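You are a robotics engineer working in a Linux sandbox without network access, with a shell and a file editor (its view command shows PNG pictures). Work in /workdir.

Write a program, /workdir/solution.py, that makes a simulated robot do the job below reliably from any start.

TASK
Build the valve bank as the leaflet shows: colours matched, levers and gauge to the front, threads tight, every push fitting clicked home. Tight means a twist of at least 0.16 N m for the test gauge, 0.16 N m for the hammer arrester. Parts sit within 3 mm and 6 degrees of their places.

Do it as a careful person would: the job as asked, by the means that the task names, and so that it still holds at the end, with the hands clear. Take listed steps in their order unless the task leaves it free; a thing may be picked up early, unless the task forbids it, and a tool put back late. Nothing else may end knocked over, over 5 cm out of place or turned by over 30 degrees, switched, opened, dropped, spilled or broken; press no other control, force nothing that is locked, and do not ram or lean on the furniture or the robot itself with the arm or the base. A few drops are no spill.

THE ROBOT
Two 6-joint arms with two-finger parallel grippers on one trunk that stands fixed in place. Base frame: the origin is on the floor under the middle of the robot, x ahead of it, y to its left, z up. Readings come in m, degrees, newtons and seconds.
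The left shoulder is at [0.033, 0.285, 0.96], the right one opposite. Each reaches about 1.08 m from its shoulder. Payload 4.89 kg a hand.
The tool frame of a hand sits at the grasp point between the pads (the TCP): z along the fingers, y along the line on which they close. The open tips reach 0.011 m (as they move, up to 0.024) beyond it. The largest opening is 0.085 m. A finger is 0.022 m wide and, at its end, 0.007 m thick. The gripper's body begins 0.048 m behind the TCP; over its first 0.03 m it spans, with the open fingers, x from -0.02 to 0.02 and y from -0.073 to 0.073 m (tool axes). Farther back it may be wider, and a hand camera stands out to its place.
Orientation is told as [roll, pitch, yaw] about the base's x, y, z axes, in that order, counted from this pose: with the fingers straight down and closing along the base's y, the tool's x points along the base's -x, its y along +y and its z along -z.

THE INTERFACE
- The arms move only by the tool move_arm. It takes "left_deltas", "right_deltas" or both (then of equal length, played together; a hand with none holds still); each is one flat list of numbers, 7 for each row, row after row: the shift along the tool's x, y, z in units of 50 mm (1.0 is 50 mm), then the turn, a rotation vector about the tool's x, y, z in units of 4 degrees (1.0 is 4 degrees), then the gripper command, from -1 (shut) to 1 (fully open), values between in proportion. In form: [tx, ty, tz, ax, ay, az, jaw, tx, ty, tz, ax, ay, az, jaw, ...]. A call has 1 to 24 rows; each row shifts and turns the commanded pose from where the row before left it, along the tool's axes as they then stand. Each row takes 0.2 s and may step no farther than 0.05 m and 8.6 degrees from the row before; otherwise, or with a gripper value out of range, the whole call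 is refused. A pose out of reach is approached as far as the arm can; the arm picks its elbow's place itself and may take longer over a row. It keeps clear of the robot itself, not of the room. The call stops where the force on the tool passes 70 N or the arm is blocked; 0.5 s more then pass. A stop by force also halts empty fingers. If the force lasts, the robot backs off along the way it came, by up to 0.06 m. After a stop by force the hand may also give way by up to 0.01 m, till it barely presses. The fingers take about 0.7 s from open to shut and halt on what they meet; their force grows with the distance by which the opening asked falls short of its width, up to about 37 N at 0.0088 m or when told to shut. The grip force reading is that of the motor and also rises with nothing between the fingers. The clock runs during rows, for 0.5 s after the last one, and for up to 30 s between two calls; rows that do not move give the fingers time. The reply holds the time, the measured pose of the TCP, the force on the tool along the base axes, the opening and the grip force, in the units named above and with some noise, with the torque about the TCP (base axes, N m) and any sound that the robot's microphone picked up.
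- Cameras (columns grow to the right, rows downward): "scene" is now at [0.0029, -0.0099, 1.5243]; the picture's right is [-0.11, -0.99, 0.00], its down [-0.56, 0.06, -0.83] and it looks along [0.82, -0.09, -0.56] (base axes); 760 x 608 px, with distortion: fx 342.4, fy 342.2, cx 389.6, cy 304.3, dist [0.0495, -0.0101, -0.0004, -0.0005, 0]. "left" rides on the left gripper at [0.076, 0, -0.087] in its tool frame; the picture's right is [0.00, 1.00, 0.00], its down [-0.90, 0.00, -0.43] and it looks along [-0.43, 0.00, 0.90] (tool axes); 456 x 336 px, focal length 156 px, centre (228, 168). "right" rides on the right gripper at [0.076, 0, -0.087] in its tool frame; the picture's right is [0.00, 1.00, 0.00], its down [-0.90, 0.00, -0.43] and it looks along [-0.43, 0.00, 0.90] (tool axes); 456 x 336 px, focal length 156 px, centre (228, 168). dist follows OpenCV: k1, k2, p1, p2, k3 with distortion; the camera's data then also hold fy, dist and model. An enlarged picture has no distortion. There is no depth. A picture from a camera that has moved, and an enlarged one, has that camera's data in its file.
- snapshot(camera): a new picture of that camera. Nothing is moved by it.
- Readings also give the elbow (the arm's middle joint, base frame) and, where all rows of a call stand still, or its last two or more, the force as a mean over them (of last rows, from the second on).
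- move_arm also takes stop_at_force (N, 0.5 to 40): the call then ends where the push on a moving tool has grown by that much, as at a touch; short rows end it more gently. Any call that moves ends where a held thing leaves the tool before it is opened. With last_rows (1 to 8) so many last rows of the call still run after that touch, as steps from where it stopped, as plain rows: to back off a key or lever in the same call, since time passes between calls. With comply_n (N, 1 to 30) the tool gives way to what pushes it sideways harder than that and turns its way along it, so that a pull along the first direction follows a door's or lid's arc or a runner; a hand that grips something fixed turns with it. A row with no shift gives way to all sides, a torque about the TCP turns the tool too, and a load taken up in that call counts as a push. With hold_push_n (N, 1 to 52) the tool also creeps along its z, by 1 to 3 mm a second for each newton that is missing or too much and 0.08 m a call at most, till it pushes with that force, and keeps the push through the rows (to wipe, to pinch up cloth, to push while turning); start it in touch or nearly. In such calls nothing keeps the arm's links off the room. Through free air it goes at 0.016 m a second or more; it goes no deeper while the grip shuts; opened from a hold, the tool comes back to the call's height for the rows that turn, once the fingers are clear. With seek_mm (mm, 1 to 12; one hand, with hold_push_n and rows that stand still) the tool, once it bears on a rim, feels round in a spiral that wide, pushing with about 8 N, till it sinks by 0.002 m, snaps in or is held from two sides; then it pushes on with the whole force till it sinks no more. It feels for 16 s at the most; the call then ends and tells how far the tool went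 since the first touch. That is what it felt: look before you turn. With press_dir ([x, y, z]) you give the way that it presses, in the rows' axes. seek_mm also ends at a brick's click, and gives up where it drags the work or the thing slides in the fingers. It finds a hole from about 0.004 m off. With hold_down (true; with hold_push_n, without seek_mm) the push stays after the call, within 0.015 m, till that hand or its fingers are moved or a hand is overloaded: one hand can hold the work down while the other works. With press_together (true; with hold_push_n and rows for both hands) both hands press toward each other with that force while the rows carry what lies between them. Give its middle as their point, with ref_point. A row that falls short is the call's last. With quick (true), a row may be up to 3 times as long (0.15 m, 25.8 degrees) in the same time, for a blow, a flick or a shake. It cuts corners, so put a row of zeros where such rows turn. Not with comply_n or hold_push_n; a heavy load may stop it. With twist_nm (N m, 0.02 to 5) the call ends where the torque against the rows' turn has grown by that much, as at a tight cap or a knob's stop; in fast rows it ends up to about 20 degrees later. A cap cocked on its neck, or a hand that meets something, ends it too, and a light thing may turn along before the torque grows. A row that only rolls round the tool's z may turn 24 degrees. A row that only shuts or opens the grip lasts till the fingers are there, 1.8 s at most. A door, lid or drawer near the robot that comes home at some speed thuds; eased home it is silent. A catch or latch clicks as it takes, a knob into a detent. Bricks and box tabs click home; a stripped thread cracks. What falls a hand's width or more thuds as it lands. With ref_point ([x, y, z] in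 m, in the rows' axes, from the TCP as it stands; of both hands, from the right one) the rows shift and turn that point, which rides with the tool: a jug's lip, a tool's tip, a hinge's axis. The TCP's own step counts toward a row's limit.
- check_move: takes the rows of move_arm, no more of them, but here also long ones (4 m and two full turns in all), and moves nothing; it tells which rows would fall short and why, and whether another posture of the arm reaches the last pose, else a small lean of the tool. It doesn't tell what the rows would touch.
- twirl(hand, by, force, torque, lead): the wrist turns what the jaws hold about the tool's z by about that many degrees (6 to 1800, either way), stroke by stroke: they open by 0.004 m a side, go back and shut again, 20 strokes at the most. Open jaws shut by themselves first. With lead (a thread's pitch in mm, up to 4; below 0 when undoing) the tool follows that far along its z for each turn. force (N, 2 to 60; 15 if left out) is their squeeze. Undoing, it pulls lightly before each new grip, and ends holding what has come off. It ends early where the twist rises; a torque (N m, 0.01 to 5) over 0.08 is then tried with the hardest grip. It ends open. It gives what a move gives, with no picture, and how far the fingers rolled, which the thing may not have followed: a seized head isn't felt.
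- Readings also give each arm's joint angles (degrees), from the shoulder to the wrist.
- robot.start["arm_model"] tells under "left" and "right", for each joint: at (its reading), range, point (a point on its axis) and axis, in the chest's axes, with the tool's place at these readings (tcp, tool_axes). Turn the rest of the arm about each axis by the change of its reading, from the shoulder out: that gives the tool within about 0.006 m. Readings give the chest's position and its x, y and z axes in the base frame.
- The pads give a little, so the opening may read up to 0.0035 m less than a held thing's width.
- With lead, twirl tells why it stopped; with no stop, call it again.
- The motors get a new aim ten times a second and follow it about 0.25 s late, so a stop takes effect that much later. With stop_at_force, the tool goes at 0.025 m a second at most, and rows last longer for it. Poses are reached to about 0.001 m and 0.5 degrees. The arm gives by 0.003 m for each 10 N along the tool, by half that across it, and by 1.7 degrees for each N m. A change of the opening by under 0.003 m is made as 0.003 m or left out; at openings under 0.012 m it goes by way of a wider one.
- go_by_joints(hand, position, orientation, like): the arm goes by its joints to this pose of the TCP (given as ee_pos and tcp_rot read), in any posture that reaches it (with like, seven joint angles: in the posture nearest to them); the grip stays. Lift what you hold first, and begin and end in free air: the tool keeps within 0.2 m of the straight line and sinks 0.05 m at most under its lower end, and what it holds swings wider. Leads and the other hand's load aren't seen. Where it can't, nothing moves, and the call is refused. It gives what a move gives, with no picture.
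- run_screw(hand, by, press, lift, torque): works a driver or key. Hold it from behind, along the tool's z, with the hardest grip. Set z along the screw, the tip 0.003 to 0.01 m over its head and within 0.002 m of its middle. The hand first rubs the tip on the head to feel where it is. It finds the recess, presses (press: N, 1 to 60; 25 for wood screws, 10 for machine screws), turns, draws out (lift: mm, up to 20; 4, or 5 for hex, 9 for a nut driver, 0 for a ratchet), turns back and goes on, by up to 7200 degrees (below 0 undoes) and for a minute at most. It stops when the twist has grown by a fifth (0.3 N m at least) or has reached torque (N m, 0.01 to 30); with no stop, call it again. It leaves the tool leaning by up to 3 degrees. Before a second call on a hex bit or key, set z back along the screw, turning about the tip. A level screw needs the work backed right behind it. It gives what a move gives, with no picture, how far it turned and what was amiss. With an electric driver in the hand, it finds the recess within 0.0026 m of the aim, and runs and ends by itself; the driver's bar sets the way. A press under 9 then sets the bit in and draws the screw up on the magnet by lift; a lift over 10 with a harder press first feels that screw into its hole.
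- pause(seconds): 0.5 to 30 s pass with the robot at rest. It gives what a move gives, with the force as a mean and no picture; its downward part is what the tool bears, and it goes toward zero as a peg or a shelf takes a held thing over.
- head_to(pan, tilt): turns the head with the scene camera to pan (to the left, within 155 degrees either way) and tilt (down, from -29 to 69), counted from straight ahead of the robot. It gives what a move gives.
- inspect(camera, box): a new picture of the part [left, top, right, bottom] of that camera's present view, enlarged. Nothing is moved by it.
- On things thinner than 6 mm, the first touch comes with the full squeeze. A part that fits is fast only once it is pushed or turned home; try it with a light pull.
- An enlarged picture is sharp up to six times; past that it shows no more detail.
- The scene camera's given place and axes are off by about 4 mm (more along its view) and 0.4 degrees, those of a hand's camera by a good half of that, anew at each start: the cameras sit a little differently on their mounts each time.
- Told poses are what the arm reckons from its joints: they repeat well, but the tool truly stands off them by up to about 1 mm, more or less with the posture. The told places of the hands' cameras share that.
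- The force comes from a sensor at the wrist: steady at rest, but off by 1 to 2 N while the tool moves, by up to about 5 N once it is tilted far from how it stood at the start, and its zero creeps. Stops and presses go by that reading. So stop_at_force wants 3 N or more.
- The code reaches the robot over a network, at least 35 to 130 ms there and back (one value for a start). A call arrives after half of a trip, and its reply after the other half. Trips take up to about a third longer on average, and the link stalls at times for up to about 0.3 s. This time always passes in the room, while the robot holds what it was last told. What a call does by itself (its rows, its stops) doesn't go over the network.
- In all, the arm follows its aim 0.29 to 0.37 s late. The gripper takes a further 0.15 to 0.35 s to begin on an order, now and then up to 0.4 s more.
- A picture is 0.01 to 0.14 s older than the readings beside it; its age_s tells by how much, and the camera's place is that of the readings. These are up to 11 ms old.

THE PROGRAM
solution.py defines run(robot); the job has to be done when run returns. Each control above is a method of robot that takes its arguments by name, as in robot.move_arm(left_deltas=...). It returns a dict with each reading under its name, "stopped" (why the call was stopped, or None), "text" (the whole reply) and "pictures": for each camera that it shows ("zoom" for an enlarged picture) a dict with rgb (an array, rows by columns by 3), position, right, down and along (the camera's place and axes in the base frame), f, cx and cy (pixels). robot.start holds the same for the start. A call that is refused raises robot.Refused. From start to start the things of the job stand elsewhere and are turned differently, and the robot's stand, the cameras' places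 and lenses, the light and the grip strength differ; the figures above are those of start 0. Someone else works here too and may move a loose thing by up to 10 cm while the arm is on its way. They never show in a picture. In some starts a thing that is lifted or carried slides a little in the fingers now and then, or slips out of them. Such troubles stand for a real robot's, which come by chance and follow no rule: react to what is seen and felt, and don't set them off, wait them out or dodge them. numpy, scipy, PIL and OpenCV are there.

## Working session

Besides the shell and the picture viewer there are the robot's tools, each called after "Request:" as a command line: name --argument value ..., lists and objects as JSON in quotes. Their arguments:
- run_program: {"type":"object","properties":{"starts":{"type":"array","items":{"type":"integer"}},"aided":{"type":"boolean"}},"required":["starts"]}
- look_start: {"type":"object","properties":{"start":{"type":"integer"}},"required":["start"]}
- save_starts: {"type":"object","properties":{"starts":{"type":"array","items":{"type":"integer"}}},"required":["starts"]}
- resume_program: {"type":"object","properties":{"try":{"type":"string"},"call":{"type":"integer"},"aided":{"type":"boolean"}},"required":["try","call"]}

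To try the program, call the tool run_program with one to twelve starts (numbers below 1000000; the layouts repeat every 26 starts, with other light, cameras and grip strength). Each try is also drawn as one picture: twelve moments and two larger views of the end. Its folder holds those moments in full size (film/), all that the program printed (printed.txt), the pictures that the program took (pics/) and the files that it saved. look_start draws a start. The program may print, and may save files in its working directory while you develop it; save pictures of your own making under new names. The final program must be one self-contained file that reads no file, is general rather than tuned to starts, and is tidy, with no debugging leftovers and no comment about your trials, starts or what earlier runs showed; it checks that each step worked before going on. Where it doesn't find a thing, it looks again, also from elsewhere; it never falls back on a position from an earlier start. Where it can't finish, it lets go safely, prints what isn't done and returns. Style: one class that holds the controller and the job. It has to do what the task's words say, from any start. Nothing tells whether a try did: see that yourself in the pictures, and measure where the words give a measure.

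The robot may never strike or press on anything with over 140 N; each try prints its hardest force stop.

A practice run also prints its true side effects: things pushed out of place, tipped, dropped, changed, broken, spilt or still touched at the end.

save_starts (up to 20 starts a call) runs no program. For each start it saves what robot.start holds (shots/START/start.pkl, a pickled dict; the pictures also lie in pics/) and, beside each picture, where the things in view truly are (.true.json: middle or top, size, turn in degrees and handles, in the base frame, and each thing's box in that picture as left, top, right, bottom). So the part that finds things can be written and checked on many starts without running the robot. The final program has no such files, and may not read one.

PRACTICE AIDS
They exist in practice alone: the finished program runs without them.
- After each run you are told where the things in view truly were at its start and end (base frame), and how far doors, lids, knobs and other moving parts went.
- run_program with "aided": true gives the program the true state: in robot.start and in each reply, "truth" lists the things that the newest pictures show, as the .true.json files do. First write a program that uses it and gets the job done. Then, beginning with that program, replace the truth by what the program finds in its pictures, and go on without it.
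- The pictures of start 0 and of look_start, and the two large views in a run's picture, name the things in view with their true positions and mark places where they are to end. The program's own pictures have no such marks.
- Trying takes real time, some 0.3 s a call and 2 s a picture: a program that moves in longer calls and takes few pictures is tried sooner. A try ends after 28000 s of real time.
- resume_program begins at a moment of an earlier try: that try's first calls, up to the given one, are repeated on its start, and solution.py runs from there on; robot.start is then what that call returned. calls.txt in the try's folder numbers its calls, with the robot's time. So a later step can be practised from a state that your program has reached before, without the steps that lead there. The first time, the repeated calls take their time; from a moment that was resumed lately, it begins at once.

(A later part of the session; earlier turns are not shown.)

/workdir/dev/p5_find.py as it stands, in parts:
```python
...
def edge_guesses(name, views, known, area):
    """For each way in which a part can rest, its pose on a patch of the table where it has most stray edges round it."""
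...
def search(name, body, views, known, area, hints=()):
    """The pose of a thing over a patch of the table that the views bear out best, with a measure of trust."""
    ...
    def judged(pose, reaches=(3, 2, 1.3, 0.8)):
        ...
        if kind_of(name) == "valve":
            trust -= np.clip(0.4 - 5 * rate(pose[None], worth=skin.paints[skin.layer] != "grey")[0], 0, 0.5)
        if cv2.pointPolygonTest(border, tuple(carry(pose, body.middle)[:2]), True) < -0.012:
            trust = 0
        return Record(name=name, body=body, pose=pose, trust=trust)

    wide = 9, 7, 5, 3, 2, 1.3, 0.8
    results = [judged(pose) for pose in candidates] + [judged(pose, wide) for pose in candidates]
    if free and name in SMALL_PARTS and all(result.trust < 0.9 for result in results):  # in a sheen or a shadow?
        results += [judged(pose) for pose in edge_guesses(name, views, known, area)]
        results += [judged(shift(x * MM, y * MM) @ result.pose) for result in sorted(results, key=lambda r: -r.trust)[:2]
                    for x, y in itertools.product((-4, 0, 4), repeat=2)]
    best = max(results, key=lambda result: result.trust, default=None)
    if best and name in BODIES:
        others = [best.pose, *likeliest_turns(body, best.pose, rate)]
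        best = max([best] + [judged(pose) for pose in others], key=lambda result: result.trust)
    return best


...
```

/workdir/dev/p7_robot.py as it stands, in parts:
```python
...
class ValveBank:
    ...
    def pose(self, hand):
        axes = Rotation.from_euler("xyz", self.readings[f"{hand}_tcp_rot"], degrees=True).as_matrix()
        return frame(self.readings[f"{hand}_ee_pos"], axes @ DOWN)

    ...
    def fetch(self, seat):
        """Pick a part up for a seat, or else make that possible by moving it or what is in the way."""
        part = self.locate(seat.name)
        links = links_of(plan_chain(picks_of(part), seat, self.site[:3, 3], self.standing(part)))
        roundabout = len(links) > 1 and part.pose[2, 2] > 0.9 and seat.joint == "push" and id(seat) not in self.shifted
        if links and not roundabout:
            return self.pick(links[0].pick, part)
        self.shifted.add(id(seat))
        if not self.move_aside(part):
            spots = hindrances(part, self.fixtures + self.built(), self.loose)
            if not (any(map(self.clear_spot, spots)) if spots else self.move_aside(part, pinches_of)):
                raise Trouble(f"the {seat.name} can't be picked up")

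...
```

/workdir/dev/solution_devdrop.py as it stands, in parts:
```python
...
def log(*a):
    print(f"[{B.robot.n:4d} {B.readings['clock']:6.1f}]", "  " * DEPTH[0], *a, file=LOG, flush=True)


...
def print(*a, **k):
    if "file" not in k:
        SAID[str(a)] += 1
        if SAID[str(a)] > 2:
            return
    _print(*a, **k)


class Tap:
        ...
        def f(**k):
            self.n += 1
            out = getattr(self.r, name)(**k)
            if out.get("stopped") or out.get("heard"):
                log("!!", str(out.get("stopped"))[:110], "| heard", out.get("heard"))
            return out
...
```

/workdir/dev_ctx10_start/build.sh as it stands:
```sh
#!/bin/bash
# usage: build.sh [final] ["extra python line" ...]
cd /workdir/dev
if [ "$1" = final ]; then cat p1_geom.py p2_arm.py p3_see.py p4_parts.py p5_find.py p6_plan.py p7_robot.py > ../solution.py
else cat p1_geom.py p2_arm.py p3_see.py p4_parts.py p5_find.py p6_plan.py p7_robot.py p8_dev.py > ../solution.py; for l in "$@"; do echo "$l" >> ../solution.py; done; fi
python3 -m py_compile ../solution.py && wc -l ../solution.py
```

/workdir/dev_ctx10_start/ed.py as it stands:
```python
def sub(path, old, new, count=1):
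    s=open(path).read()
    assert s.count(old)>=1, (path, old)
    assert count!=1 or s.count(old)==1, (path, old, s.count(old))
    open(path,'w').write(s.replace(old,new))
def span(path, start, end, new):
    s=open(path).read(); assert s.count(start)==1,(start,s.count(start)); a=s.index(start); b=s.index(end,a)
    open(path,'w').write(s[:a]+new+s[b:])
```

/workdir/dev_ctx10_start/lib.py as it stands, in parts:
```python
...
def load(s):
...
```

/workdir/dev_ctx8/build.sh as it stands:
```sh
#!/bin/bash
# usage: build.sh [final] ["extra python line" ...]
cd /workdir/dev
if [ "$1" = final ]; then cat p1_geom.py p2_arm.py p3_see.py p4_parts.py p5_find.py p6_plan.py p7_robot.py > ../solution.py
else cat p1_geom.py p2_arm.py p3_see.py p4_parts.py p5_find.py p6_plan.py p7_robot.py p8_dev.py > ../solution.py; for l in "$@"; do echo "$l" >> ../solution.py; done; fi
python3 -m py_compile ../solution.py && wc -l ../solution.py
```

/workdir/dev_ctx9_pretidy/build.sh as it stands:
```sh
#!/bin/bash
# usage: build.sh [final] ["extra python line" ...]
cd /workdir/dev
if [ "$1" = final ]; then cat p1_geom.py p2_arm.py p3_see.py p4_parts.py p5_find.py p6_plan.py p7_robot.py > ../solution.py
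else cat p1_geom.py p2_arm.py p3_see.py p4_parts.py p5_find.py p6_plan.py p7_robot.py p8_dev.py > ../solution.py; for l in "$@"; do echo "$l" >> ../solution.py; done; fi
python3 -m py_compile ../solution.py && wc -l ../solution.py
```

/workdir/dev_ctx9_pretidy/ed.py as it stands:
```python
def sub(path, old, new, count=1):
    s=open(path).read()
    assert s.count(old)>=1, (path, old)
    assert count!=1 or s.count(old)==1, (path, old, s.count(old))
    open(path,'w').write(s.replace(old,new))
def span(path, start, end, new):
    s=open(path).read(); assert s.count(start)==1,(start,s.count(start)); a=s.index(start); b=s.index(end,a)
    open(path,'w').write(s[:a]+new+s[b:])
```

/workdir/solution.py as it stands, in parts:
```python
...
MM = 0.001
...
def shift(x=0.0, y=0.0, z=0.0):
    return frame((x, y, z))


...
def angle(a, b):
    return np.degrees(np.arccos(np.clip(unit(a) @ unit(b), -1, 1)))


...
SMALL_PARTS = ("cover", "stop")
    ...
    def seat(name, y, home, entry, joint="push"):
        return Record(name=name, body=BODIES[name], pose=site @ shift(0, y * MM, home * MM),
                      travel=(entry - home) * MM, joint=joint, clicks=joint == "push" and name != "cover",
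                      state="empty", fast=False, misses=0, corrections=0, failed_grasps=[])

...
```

Request:
resume_program --try "036_start172" --call 534

```text
start 172: the program ran to its end; ended at 1566 s after 240 calls; force stops 0; side effects: none; picture: runs/047_start172/film.png
truly, at the start (base frame, m): collet cover middle [0.711, 0.103, 0.747], turned -100.0 degrees; collet cover middle [0.685, -0.433, 0.747], turned 110.0 degrees; collet cover middle [0.721, -0.067, 0.747], turned 1.0 degrees; collet cover middle [0.934, 0.006, 0.747], turned -163.0 degrees; red handled valve middle [0.841, 0.305, 0.782], turned -81.0 degrees; red line tube middle [0.762, 0.394, 0.791], turned -81.0 degrees; end stop middle [1.097, -0.326, 0.753], turned 158.0 degrees; blue handled valve middle [0.654, 0.271, 0.755], turned -161.0 degrees; blue line tube middle [0.9, 0.416, 0.791], turned -81.0 degrees; end stop middle [0.686, -0.128, 0.753], turned -161.0 degrees; green handled valve middle [0.908, 0.352, 0.766], turned 76.0 degrees; green line tube middle [0.693, 0.384, 0.791], turned -81.0 degrees; end stop middle [0.716, -0.377, 0.753], turned -140.0 degrees; yellow handled valve middle [0.772, 0.295, 0.782], turned -81.0 degrees; yellow line tube middle [0.831, 0.405, 0.791], turned -81.0 degrees; end stop middle [1.035, -0.48, 0.753], turned -156.0 degrees
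truly, at the end (base frame, m): collet cover middle [0.82, 0.08, 0.857], turned -77.0 degrees; collet cover middle [1.009, 0.015, 0.752], turned -71.0 degrees; collet cover middle [0.82, 0.02, 0.857], turned -14.0 degrees; collet cover middle [0.82, -0.041, 0.857], turned -164.0 degrees; red handled valve middle [0.815, 0.08, 0.822], turned -91.0 degrees; red line tube middle [0.82, 0.08, 0.87], turned -108.0 degrees; end stop middle [1.097, -0.326, 0.753], turned 158.0 degrees; blue handled valve middle [0.815, 0.02, 0.822], turned -90.0 degrees; blue line tube middle [0.82, 0.02, 0.87], turned -103.0 degrees; end stop middle [0.686, -0.128, 0.753], turned -161.0 degrees; green handled valve middle [0.815, -0.04, 0.822], turned -90.0 degrees; green line tube middle [0.82, -0.04, 0.87], turned -127.0 degrees; end stop middle [0.716, -0.377, 0.753], turned -140.0 degrees; yellow handled valve middle [0.815, -0.1, 0.822], turned -90.0 degrees; yellow line tube middle [0.82, -0.1, 0.87], turned -123.0 degrees; end stop middle [1.035, -0.48, 0.753], turned -156.0 degrees
0 534 ['[-135, -423, 7] z[0.0, 0.0, 1.0]'] ['pick']
drop at 0.031 -0.051 0.200 -> 1 550 ['[120, 173, 7] z[0.0, 0.0, 1.0]'] ['pick']
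drop at 0.033 0.129 0.035 -> 2 596 ['[54, 129, 7] z[0.0, -0.0, 1.0]'] ['pick']
drop at 0.034 0.127 0.200 -> 3 624 ['[150, 283, 13] z[-0.8, -0.5, 0.0]'] ['pick']
drop at 0.027 0.029 0.200 -> 4 650 ['[20, -223, 9] z[-0.0, -0.2, 1.0]'] ['pick']
drop at 0.039 0.034 0.065 -> 5 679 ['[97, 33, 13] z[-0.8, -0.6, -0.0]'] ['pick']
drop at 0.032 -0.066 0.200 -> 6 707 ['[97, -3, 7] z[0.0, 0.0, 1.0]'] ['pick']
drop at 0.027 0.050 0.200 -> FAILED 732 ["the cover can't be picked up", "the cover can't be picked up", "the cover can't be picked up", "the cover can't be picked up", "the cover can't be picked up", "the cover can't be picked up"]
```

```bash
cd /workdir/runs; for s in 181 182 185 190 191; do echo "== $s"; cat 040_start$s/printed.txt | cut -c1-120; done; cd /workdir/dev; ./build.sh; cat lg.sh
```

```text
== 181
Trying again, as the stop landed on the rim of its seat.
The valve bank is built.
== 182
Trying again, as the cover landed on the rim of its seat.
The valve bank is built.
== 185
Trying again, as the cover landed on the rim of its seat.
The valve bank is built.
== 190
Trying again, as the cover is no longer where it was.
Trying again, as the cover landed on the rim of its seat.
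Trying again, as the cover landed on the rim of its seat.
Trying again, as the cover landed on the rim of its seat.
Trying again, as the cover landed on the rim of its seat.
The valve bank is built.
== 191
Trying again, as the stop could not be made out in the hand.
The valve bank is built.
2398 ../solution.py
#!/bin/bash
# compact log: lg.sh RUNDIR
grep -v "^\[[ 0-9.]*\]  *d\[" /workdir/runs/$1/log.txt | grep -v "register\|settled\|!! stopped in row [0-9]* ([a-z]* hand): the \(force on the tool changed\|torque\)\|push_in\|screw_in\| shut \|  check [a-z]\| examine " | cut -c1-${2:-150}
```

Request:
run_program --starts '[190]'

```text
start 190: the program ran to its end; ended at 1269 s after 698 calls; force stops 0; side effects: none; picture: runs/048_start190/film.png
truly, at the start (base frame, m): collet cover middle [0.714, 0.062, 0.747], turned 106.0 degrees; collet cover middle [0.697, -0.239, 0.747], turned 79.0 degrees; collet cover middle [0.978, -0.055, 0.747], turned 113.0 degrees; collet cover middle [0.853, -0.156, 0.747], turned -77.0 degrees; red handled valve middle [0.942, 0.401, 0.782], turned -85.0 degrees; red line tube middle [0.869, 0.495, 0.791], turned -85.0 degrees; end stop middle [0.939, -0.211, 0.753], turned -9.0 degrees; blue handled valve middle [0.672, 0.357, 0.752], turned -170.0 degrees; blue line tube middle [1.008, 0.507, 0.791], turned -85.0 degrees; end stop middle [0.735, -0.344, 0.753], turned -7.0 degrees; green handled valve middle [1.012, 0.407, 0.782], turned -85.0 degrees; green line tube middle [0.799, 0.489, 0.791], turned -85.0 degrees; end stop middle [0.671, -0.441, 0.753], turned 22.0 degrees; yellow handled valve middle [0.897, 0.372, 0.766], turned -46.0 degrees; yellow line tube middle [0.939, 0.501, 0.791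], turned -85.0 degrees; end stop middle [0.709, -0.041, 0.753], turned -72.0 degrees
truly, at the end (base frame, m): collet cover middle [0.821, 0.0, 0.857], turned 91.0 degrees; collet cover middle [0.821, 0.18, 0.857], turned 87.0 degrees; collet cover middle [0.82, 0.059, 0.857], turned 156.0 degrees; collet cover middle [0.821, 0.12, 0.857], turned -85.0 degrees; red handled valve middle [0.815, 0.18, 0.822], turned -90.0 degrees; red line tube middle [0.82, 0.179, 0.87], turned -120.0 degrees; end stop middle [0.82, 0.06, 0.903], turned 11.0 degrees; blue handled valve middle [0.815, 0.12, 0.822], turned -91.0 degrees; blue line tube middle [0.82, 0.12, 0.87], turned -111.0 degrees; end stop middle [0.82, 0.179, 0.903], turned 24.0 degrees; green handled valve middle [0.815, 0.06, 0.822], turned -90.0 degrees; green line tube middle [0.82, 0.06, 0.87], turned -109.0 degrees; end stop middle [0.82, 0.12, 0.903], turned 117.0 degrees; yellow handled valve middle [0.815, 0.0, 0.822], turned -90.0 degrees; yellow line tube middle [0.821, 0.0, 0.87], turned -121.0 degrees; end stop middle [0.821, 0.0, 0.903], turned -84.0 degrees
Trying again, as the stop is no longer where it was.
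Trying again, as the stop slipped out of the fingers.
The valve bank is built.
calls 698 clock 1269.0 real 1465
```

```bash
cd /workdir/dev; grep -n "mount .*cover" -A14 /workdir/runs/048_start190/log.txt | grep -v "!!" | cut -c1-190 | grep -E "mount|register|held|settled|touch|push d|check|FREE|BOUND" | head -50; cd /workdir/runs/040_start190; grep -c . calls.txt; ls pics | wc -l; ls pics | sed -n '1,5p'
```

```text
453:[ 445  810.4]  mount <left w25 c0.1 lean8 roll-23 op43> cover@[820, 179, 857]t0
454-[ 449  819.1]    register [ 0.29 -0.01 -0.11]
455-[ 449  819.1]    register [-0.28 -0.07  0.17]
456-[ 449  819.1]    held 0.85 0.85 0.85 tool axes: d[ 0.31 -0.61 -0.21] r[ 0.58 -0.41 -0.08] w 0.025
457-[ 452  823.6]    settled 3 d[ 0.21 -0.07 -0.08] r[-0.18  0.09  0.2 ]
459-[ 453  827.7]    touch d[0.51 0.13 2.32] r[-0.18  0.09  0.2 ] F [-0.9 -0.4  1.1]
460-[ 453  827.7]    push d[0.51 0.13 0.32] r[-0.18  0.09  0.2 ] F [-0.9 -0.4  1.1]
465-[ 458  833.5]  check cover@[820, 179, 857]t0
466-[ 460  833.5]    register [ 0.18  0.04 -0.08]
467-[ 460  833.5]    register [-0.26 -0.12  0.07]
480:[ 472  863.7]  mount <right w25 c0.3 lean16 roll-19 op43> cover@[821, 119, 857]t0
481-[ 475  869.6]    register [-0.29  0.33 -0.01]
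482-[ 475  869.6]    register [-0.13 -0.06 -0.01]
483-[ 475  869.6]    held 0.90 0.90 0.90 tool axes: d[-0.3  -0.47 -0.19] r[-0.3  -0.05  0.08] w 0.0246
484-[ 476  872.0]    settled 1 d[ 0.42  0.42 -0.02] r[-0.04  0.19 -0.21]
486-[ 477  876.0]    touch d[0.22 0.12 2.58] r[ 0.03  0.12 -0.21] F [0.6 0.2 2.1]
487-[ 477  876.0]    push d[0.22 0.12 0.58] r[ 0.03  0.12 -0.21] F [0.6 0.2 2.1]
492-[ 482  881.9]  check cover@[821, 119, 857]t0
493-[ 484  881.9]    register [-0.46  0.34 -0.23]
494-[ 484  881.9]    register [-0.07 -0.1  -0.09]
507:[ 496  907.3]  mount <right w25 c0.6 lean24 roll-55 op43> cover@[821, 59, 857]t0
508-[ 499  912.3]    register [-0.45  0.91 -0.65]
509-[ 499  912.3]    register [ 0.16 -0.07 -0.42]
510-[ 499  912.3]    held 0.93 0.93 0.92 tool axes: d[ 1.12 -0.62 -0.21] r[ 0.12  0.32 -0.06] w 0.025
511-[ 500  914.7]    settled 1 d[-0.04  0.52  0.35] r[-0.24  0.02  0.08]
512-[ 501  918.6]    push d[ 0.06  0.42 -0.25] r[-0.14 -0.01  0.08] F [-0.7  0.5  3.1]
517-[ 506  924.7]  check cover@[821, 59, 857]t0
518-[ 508  924.7]    register [-0.28  0.79 -0.47]
519-[ 508  924.7]    register [ 0.28 -0.03 -0.51]
520-[ 508  924.7]    check 2 0.85 d[-0.04 -0.37  0.19] r[-0.42  1.53 -0.01]
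532:[ 519  954.2]  mount <left w25 c0.1 lean8 roll-26 op43> cover@[821, -1, 857]t0
533-[ 522  959.0]    register [ 0.43 -0.39 -1.48]
534-[ 522  959.0]    register [ 0.34 -0.01 -0.65]
535-[ 522  959.0]    held 0.75 0.75 0.74 tool axes: d[-0.39 -0.52 -0.54] r[ 0.34 -0.66 -0.05] w 0.0242
536-[ 523  961.5]    settled 1 d[ 0.21 -0.38 -0.58] r[-0.16 -0.07 -0.22]
538-[ 524  965.7]    touch d[ 0.11 -0.18  1.52] r[-0.16 -0.07 -0.22] F [ 0.2 -0.6  0.9]
539-[ 524  965.7]    push d[ 0.11 -0.18 -0.48] r[-0.16 -0.07 -0.22] F [ 0.2 -0.6  0.9]
544-[ 529  971.6]  check cover@[821, -1, 857]t0
545-[ 531  971.6]    register [ 0.67 -0.23 -1.93]
546-[ 531  971.6]    register [ 0.36 -0.05 -0.64]
722
342
000_left.json
000_left.png
000_right.json
000_right.png
000_scene.json
```

```bash
cd /workdir/dev; cat raw.py; cd /workdir/runs/040_start190; python3 - <<'E'
import json,glob,os
calls=[l.split() for l in open('calls.txt')]
print(' '.join(f"{c[0]}{c[3][0]}" for c in calls[425:560]))
fs=sorted(glob.glob('pics/*.json'))
print(fs[200:204]); print(json.load(open(fs[100])))
E
```

```text
import sys,glob,cv2,json,numpy as np
# usage: raw.py rundir from to [cols]   the program's own pictures by number
d,a,b=sys.argv[1],int(sys.argv[2]),int(sys.argv[3]); cols=int(sys.argv[4]) if len(sys.argv)>4 else 5
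w=1400//cols; h=w*336//456; tiles=[]
for f in sorted(glob.glob(f'/workdir/runs/{d}/pics/*.png'),key=lambda f:int(f.split('/')[-1].split('_')[0])):
    n=int(f.split('/')[-1].split('_')[0])
    if a<=n<=b:
        t=cv2.resize(cv2.imread(f),(w,h),interpolation=cv2.INTER_AREA); cv2.putText(t,str(n),(4,16),0,0.55,(0,255,255),1,cv2.LINE_AA); tiles.append(t)
print(len(tiles))
while len(tiles)%cols: tiles.append(np.zeros_like(tiles[0]))
cv2.imwrite('/workdir/pics/m.png',np.vstack([np.hstack(tiles[i:i+cols]) for i in range(0,len(tiles),cols)]))
426m 427m 428m 429m 430m 431i 432i 433m 434m 435i 436m 437i 438m 439m 440m 441i 442m 443m 444m 445m 446m 447m 448i 449i 450m 451m 452m 453m 454m 455m 456m 457i 458i 459m 460m 461i 462m 463i 464m 465i 466m 467i 468m 469i 470m 471i 472m 473m 474i 475m 476i 477m 478m 479m 480m 481m 482m 483m 484i 485i 486m 487m 488m 489m 490m 491m 492m 493i 494i 495m 496m 497i 498m 499i 500m 501i 502m 503m 504m 505m 506m 507i 508i 509m 510m 511m 512m 513m 514m 515m 516m 517i 518i 519m 520i 521m 522m 523i 524m 525m 526m 527i 528m 529m 530m 531m 532m 533m 534m 535i 536i 537m 538m 539m 540i 541i 542m 543m 544m 545i 546i 547m 548m 549m 550m 551m 552m 553m 554m 555m 556i 557i 558m 559m 560m
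[]
{'position': [-0.0015, -0.0001, 1.5124], 'right': [-0.0013, -1.0, 0.0], 'down': [-0.6704, 0.0009, -0.742], 'along': [0.742, -0.001, -0.6704], 'f': 1871.6, 'cx': 699.6, 'cy': 417.9, 'age_s': 0.019}
```

```bash
cd /workdir/runs/040_start190; python3 - <<'E'
import json,glob,os
calls=[l.split() for l in open('calls.txt')]
print(' '.join(f"{c[0]}{c[3][0]}" for c in calls[555:640]))
fs=sorted(glob.glob('pics/*.png'),key=lambda f:int(f.split('/')[-1].split('_')[0]))
print([f[5:] for f in fs[::25]])
E
```

```text
556i 557i 558m 559m 560m 561m 562m 563m 564m 565m 566m 567i 568i 569m 570m 571m 572m 573m 574m 575m 576m 577m 578i 579i 580m 581m 582m 583m 584m 585m 586m 587m 588m 589m 590m 591i 592i 593m 594m 595m 596i 597i 598m 599m 600m 601m 602m 603m 604m 605m 606i 607i 608m 609m 610m 611m 612m 613m 614m 615i 616i 617m 618m 619i 620m 621i 622m 623i 624m 625m 626m 627m 628m 629m 630i 631i 632m 633m 634m 635m 636m 637m 638m 639m 640m
['000_scene.png', '126_zoom.png', '280_zoom.png', '400_zoom.png', '503_zoom.png', '589_zoom.png', '698_zoom.png']
```

```bash
cd /workdir/dev; python3 raw.py 040_start190 540 597 4
```

```text
18
```

View /workdir/pics/m.png

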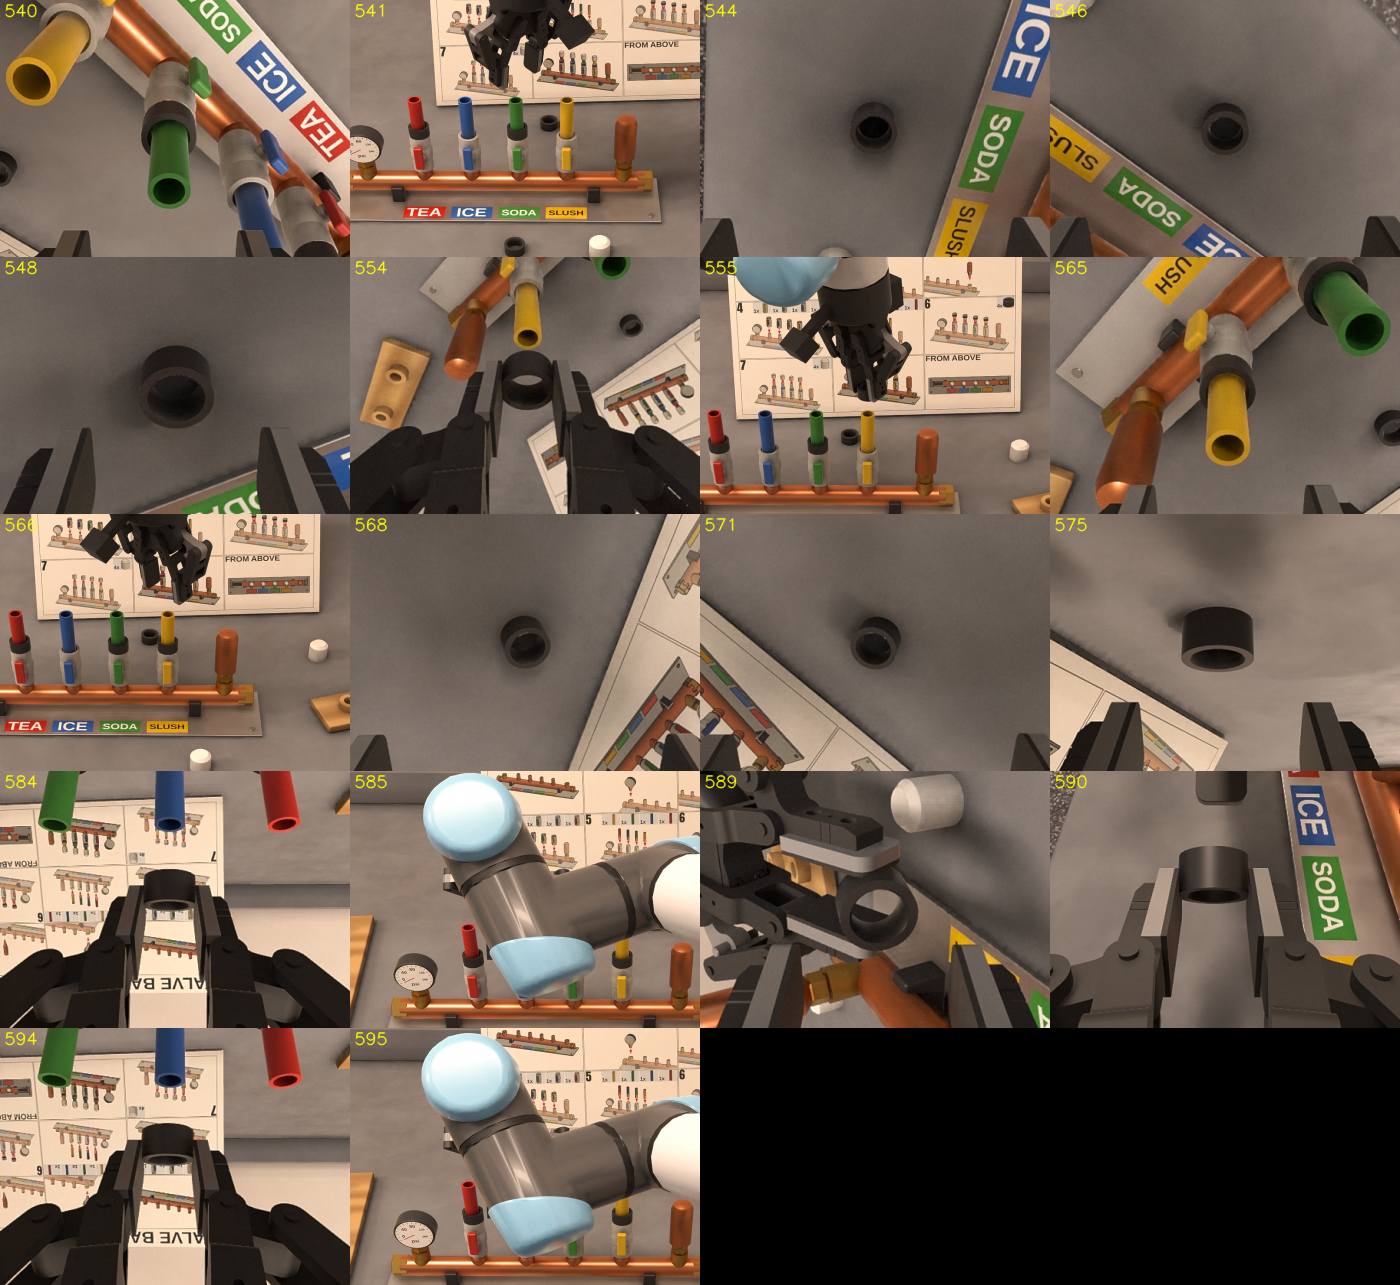

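```bash
cd /workdir/runs; python3 - <<'E'
import json,glob,os,cv2,numpy as np
tiles=[]
for s in (181,182,185,191):
    fs=sorted(glob.glob(f'040_start{s}/pics/*_zoom.json'),key=lambda f:int(f.split('/')[-1].split('_')[0]))
    J=[json.load(open(f)) for f in fs]
    head=[j['position'][2]>1.45 and j['position'][0]<0.1 for j in J]
    pairs=[i for i in range(len(J)-1) if not head[i] and head[i+1] and not (i+2<len(J) and head[i+2])]
    for a,b,c in zip(pairs,pairs[1:],pairs[2:]):
        if b==a+2 and c==b+2 and np.linalg.norm(np.subtract(J[a]['position'],J[b]['position']))<0.02:
            print(s,fs[a][-13:],fs[b][-13:])
            for i in (a,a+1):
                t=cv2.resize(cv2.imread(fs[i].replace('json','png')),(400,295),interpolation=cv2.INTER_AREA); cv2.putText(t,f'{s} {fs[i][-13:-10]}',(4,16),0,0.55,(0,255,255),1,cv2.LINE_AA); tiles.append(t)
while len(tiles)%4: tiles.append(tiles[0]*0)
cv2.imwrite('/workdir/pics/m.png',np.vstack([np.hstack(tiles[i:i+4]) for i in range(0,len(tiles),4)]))
E
```

```text
181 053_zoom.json 057_zoom.json
181 580_zoom.json 592_zoom.json
182 559_zoom.json 570_zoom.json
185 516_zoom.json 529_zoom.json
191 445_zoom.json 448_zoom.json
```

View /workdir/pics/m.png

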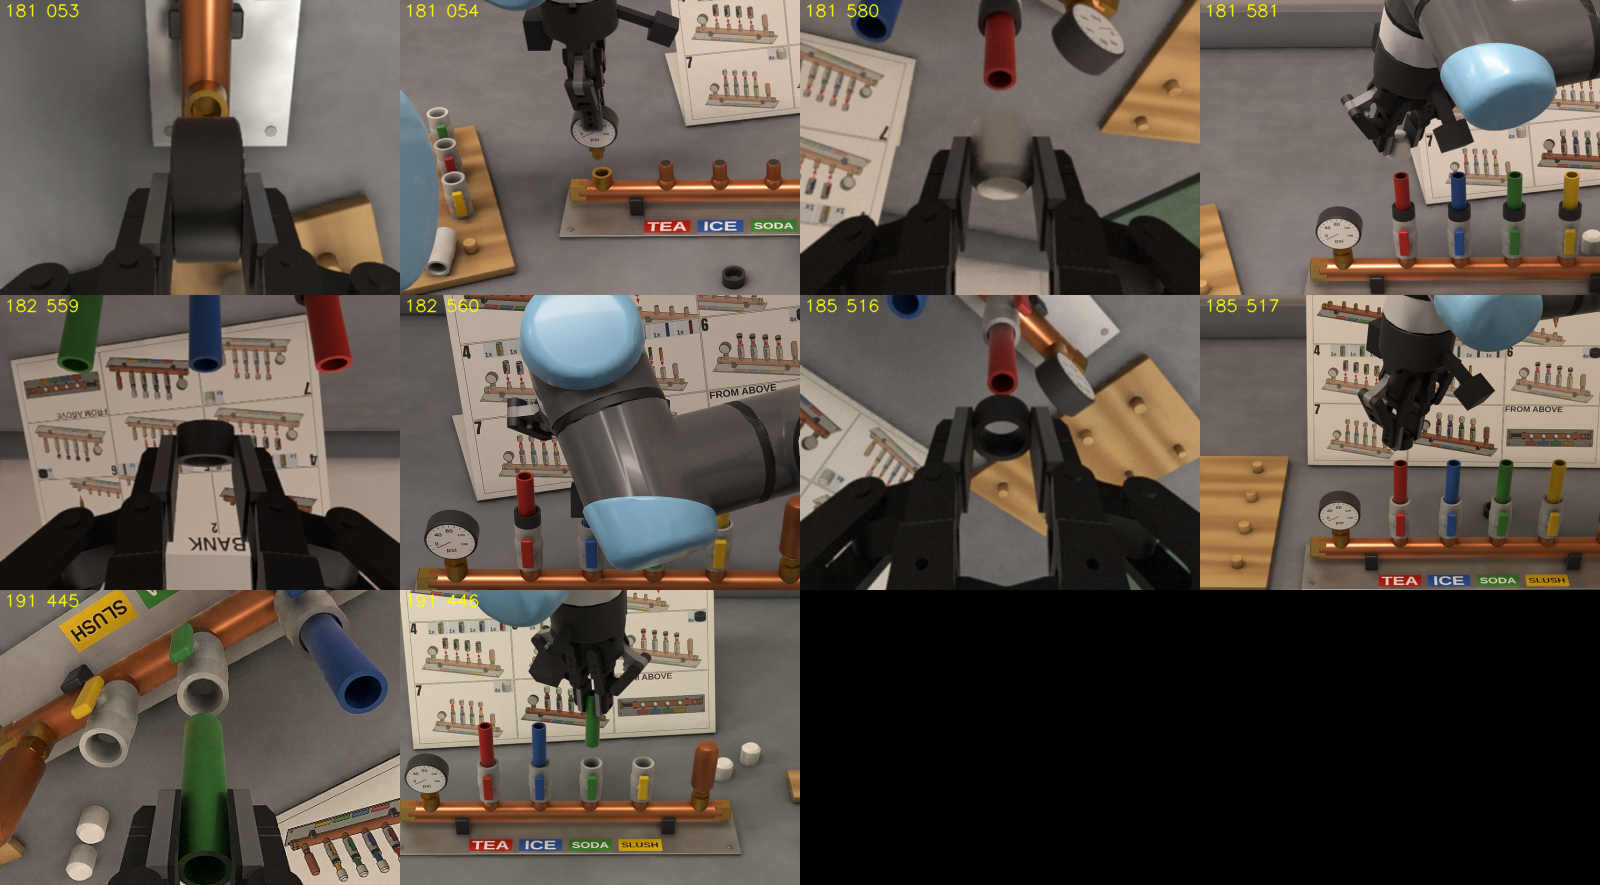

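```bash
cd /workdir/runs; python3 - <<'E'
import glob,re,collections
T=collections.defaultdict(lambda:[0,0]); P=collections.Counter(); pre=[]
for f in glob.glob('03[2-6]_start*/log.txt')+glob.glob('048*/log.txt'):
    cur=None; started=False; n=0
    for l in open(f):
        if ' fetch ' in l: started=True
        if not started and 'move_aside' in l: n+=1
        m=re.search(r'mount <(\w+) w(\d+) c([\d.]+) lean(\d+) roll(-?\d+) op\d+> (.*?)@',l)
        if m: cur=(m[6].split()[-1],int(m[4])//8*8); T[cur][0]+=1
        if 'TROUBLE' in l and 'rim' in l: T[cur][1]+=1
    pre.append(n)
for k in sorted(T): print(k,T[k],end='; ')
print(len(pre),pre)
E
```

```text
('arrester', 0) [29, 0]; ('arrester', 8) [1, 0]; ('cover', 0) [22, 1]; ('cover', 8) [72, 4]; ('cover', 16) [7, 0]; ('cover', 24) [3, 0]; ('gauge', 0) [29, 0]; ('stop', 0) [56, 5]; ('stop', 8) [27, 1]; ('stop', 16) [23, 0]; ('stop', 24) [5, 0]; ('stop', 32) [1, 0]; ('tube', 0) [32, 0]; ('tube', 8) [34, 0]; ('tube', 16) [32, 1]; ('tube', 24) [4, 0]; ('valve', 0) [36, 0]; ('valve', 8) [59, 2]; ('valve', 16) [16, 0]; ('valve', 24) [4, 0]; ('valve', 40) [1, 0]; 28 [0, 0, 0, 0, 1, 0, 0, 0, 0, 0, 0, 0, 0, 0, 0, 0, 0, 1, 0, 0, 0, 0, 0, 0, 0, 0, 0, 0]
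```

```bash
cd /workdir/dev; cat > /tmp/e.py <<'E'
from ed import *
sub('p7_robot.py','''        roundabout = len(links) > 1 and part.pose[2, 2] > 0.9 and seat.joint == "push" and id(seat) not in self.shifted
''','''        awkward = len(links) != 1 or angle(links[0].stance.tool[:3, 2], -Z) > 35
        roundabout = awkward and part.pose[2, 2] > 0.9 and seat.joint == "push" and id(seat) not in self.shifted
''')
E
./py /tmp/e.py; ./build.sh final; awk 'length>120 {print FILENAME": "FNR": "$0}' p[1-7]*.py; python3 -m pyflakes ../solution.py 2>&1 | head; diff solution_040.py ../solution.py | grep -c '^[<>]'; diff solution_040.py ../solution.py | grep '^[<>]' | grep -v "^> *$" | grep -n -i "slack\|TODO\|print" 
```

```text
2063 ../solution.py
p5_find.py: 198:     """For each way in which a part can rest, its pose on a patch of the table where it has most stray edges round it."""
p5_find.py: 337:         results += [judged(shift(x * MM, y * MM) @ result.pose) for result in sorted(results, key=lambda r: -r.trust)[:2]
python3.13: No module named pyflakes
139
```

```bash
cd /workdir/dev; cat > /tmp/e.py <<'E'
from ed import *
sub('p5_find.py','''    """For each way in which a part can rest, its pose on a patch of the table where it has most stray edges round it."""''',
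'''    """For each way in which a part can rest, its pose over a patch of the table that best suits the stray edges."""''')
sub('p5_find.py','''    if free and name in SMALL_PARTS and all(result.trust < 0.9 for result in results):  # in a sheen or a shadow?
        results += [judged(pose) for pose in edge_guesses(name, views, known, area)]
        results += [judged(shift(x * MM, y * MM) @ result.pose) for result in sorted(results, key=lambda r: -r.trust)[:2]
                    for x, y in itertools.product((-4, 0, 4), repeat=2)]
''','''    if free and name in SMALL_PARTS and all(result.trust < 0.9 for result in results):
        # In a sheen or a shadow only its edges give a small part away.
        results += [judged(pose) for pose in edge_guesses(name, views, known, area)]
        results.sort(key=lambda result: -result.trust)
        results += [judged(shift(x * MM, y * MM) @ result.pose)
                    for result in results[:2] for x, y in itertools.product((-4, 0, 4), repeat=2)]
''')
E
./py /tmp/e.py; ./build.sh final; awk 'length>120 {print FILENAME": "FNR": "$0}' p[1-7]*.py
python3 - <<'E'
import ast,re,collections
src=open('/workdir/solution.py').read(); t=ast.parse(src)
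words=collections.Counter(re.findall(r'[A-Za-z_]\w*',src))
defs=[n.name for n in ast.walk(t) if isinstance(n,(ast.FunctionDef,ast.ClassDef))]
defs+=[x.id for n in t.body if isinstance(n,ast.Assign) for tg in n.targets for x in ast.walk(tg) if isinstance(x,ast.Name)]
print('unused',[d for d in defs if words[d]<2])
print([l.strip() for l in src.splitlines() if '#' in l and not l.strip().startswith('# ---')])
print([w for w in ('open','pickle','truth','os','time') if re.search(r'\b'+w+r'[.(\[]',src)])
E
diff solution_040.py ../solution.py | sed -n '1,400p' | grep '^[<>]' | cut -c1-150 | tail -62
```

```text
2065 ../solution.py
unused ['__init__']
["# A part's frame lies at its lower end as it is built in: z up along its axis, x to the back.", "PAINTS = {  # brightness, saturation and hue against the table's grey, and what the paint counts for", '# In a sheen or a shadow only its edges give a small part away.', 'CRUISE = 0.1  # the least height over the table at which an empty hand travels', 'CARRY = 0.04  # the same for a hand with a part, which so has little way to fall', 'STANDOFF = 0.045  # how far back a hand waits before it goes in to grasp', 'HOVER = 0.03  # how far over its seat a part is looked at', "if part.name in PORTS:  # these can't stand on their stems; if need be they are let go nearly flat", 'GIVE = 0.5 * MM  # how far the arm yields to a newton along the tool', 'aside = min(seat.misses // 2, 1.3) * MM * heading(137 * seat.misses)  # after misses it feels round about', 'seat.state = "set"  # it may have dropped into its seat']
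[]
> def winding_way(hand, start, goal, opening, things, held=None):
>     """A way that climbs out from between things step by step, crosses over them and comes down likewise, or None."""
>     def cost(pose):
>         return crowding(room(hand, pose, opening, things, held)) + strain(hand, pose)
> 
>     sides = np.array([0 * X, X, -X, Y, -Y])
>     steps = [[*(0.015 * Z + 4 * MM * aside), *(np.radians(4) * axis)] for aside in sides for axis in sides]
>     leaving, arriving = [start], [goal]
>     for climb in (leaving, arriving):
>         while climb[-1][2, 3] < TABLE + 0.22:
>             climb.append(min((moved(climb[-1], step, climb[-1][:3, 3]) for step in steps), key=cost))
>             if cost(climb[-1]) == np.inf:
>                 return None
>     across = way_to(hand, leaving[-1], arriving[-1], opening, things, held)
>     return across and leaving + leaving[-1:] + across + arriving[::-1] + [goal]
> 
> 
>     screens = [thing for thing in things if np.linalg.norm(middle_of(thing) - spot) > 5 * MM]
<                 hidden = [hides(t.body, carry(inverse(t.pose), marks), carry(inverse(t.pose), eye)) for t in things]
>                 hidden = [hides(t.body, carry(inverse(t.pose), marks), carry(inverse(t.pose), eye)) for t in screens]
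<                    back=-tool[:3, 2] if purpose == "pick" else Z)
>                    back=-tool[:3, 2] if purpose == "pick" else Z, lift=Z)
> def pinches_of(part):
>     """Stances that take a part about its middle, skewed and off-centre if need be, to get it out of a tight spot."""
>     slants = [(0, 0), *itertools.product((6, 12, 18, 25, 35, 48), range(0, 360, 30))]
>     corners, pinches = carry(part.pose, part.body.corners) - middle_of(part), []
>     for (lean, way), roll, aside in itertools.product(slants, range(0, 360, 15), spread(0, 7)):
>         tool = frame(middle_of(part)) @ turn(heading(way), lean) @ turn(Z, roll) @ frame(axes=DOWN)
>         low, high = np.quantile(corners @ tool[:3, 1], (0, 1))
>         if high - low < 0.06:
>             tool = tool @ shift(aside * MM, (low + high) / 2, 2 * MM - tip_reach(high - low))
>             pinches.append(Record(pose=inverse(part.pose) @ tool, width=high - low, leeway=high - low - 8 * MM,
>                                   cost=(lean / 35) ** 2 + 200 * (high - low) + abs(aside) / 20))
>     tools = part.pose @ np.array([pinch.pose for pinch in pinches])
>     return [Record(hand=hand, grasp=pinch, twin=np.eye(4), tool=tool, cost=pinch.cost + cost,
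>                    back=-tool[:3, 2], lift=-tool[:3, 2])
>             for hand in HANDS
>             for pinch, tool, cost in zip(pinches, tools, strain(hand, tools, tools @ shift(z=-STANDOFF)))]
> 
> 
<         span = self.width(hand) if part else opening
<         path = way_to(hand, self.aim[hand], goal, span, self.obstacles(hand), part)
>         journey = hand, self.aim[hand], goal, self.width(hand) if part else opening, self.obstacles(hand), part
>         path = way_to(*journey) or winding_way(*journey)
<         if abs(self.width(hand) - grasp.width) > 4 * MM:
>         if not -getattr(grasp, "leeway", 4 * MM) <= self.width(hand) - grasp.width <= 4 * MM:
<             if confirmed < 0.4:
>             if confirmed < 0.4 and edge_terms(part.body, part.pose, view, MM, self.standing(part)):
<         if self.glide(hand, shift(z=STANDOFF) @ self.aim[hand], 0.01):
>         if self.glide(hand, frame(STANDOFF * stance.lift) @ self.aim[hand], 0.01):
<     def move_aside(self, part):
>     def move_aside(self, part, ways=picks_of):
<         stance = easiest(picks_of(part), self.standing(part))
>         stance = easiest(ways(part), self.standing(part))
<         roundabout = len(links) > 1 and part.pose[2, 2] > 0.9 and seat.joint == "push" and id(seat) not in self.shifted
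>         awkward = len(links) != 1 or angle(links[0].stance.tool[:3, 2], -Z) > 35
>         roundabout = awkward and part.pose[2, 2] > 0.9 and seat.joint == "push" and id(seat) not in self.shifted
<             if not any(map(self.clear_spot, hindrances(part, self.fixtures + self.built(), self.loose))):
>             spots = hindrances(part, self.fixtures + self.built(), self.loose)
>             if not (any(map(self.clear_spot, spots)) if spots else self.move_aside(part, pinches_of)):
<                 spots = [middle_of(part) for part in self.loose if part.name in ("cover", "stop")
>                 spots = [middle_of(part) for part in self.loose if part.name in SMALL_PARTS
```

```bash
cd /workdir; cp solution.py dev/solution_049.py; rm -rf dev_ctx11; mkdir dev_ctx11; cp dev/p[1-8]*.py dev_ctx11/; md5sum solution.py
```

```text
8cc0d476f33caee54ce56e593b2a4f67  solution.py
```

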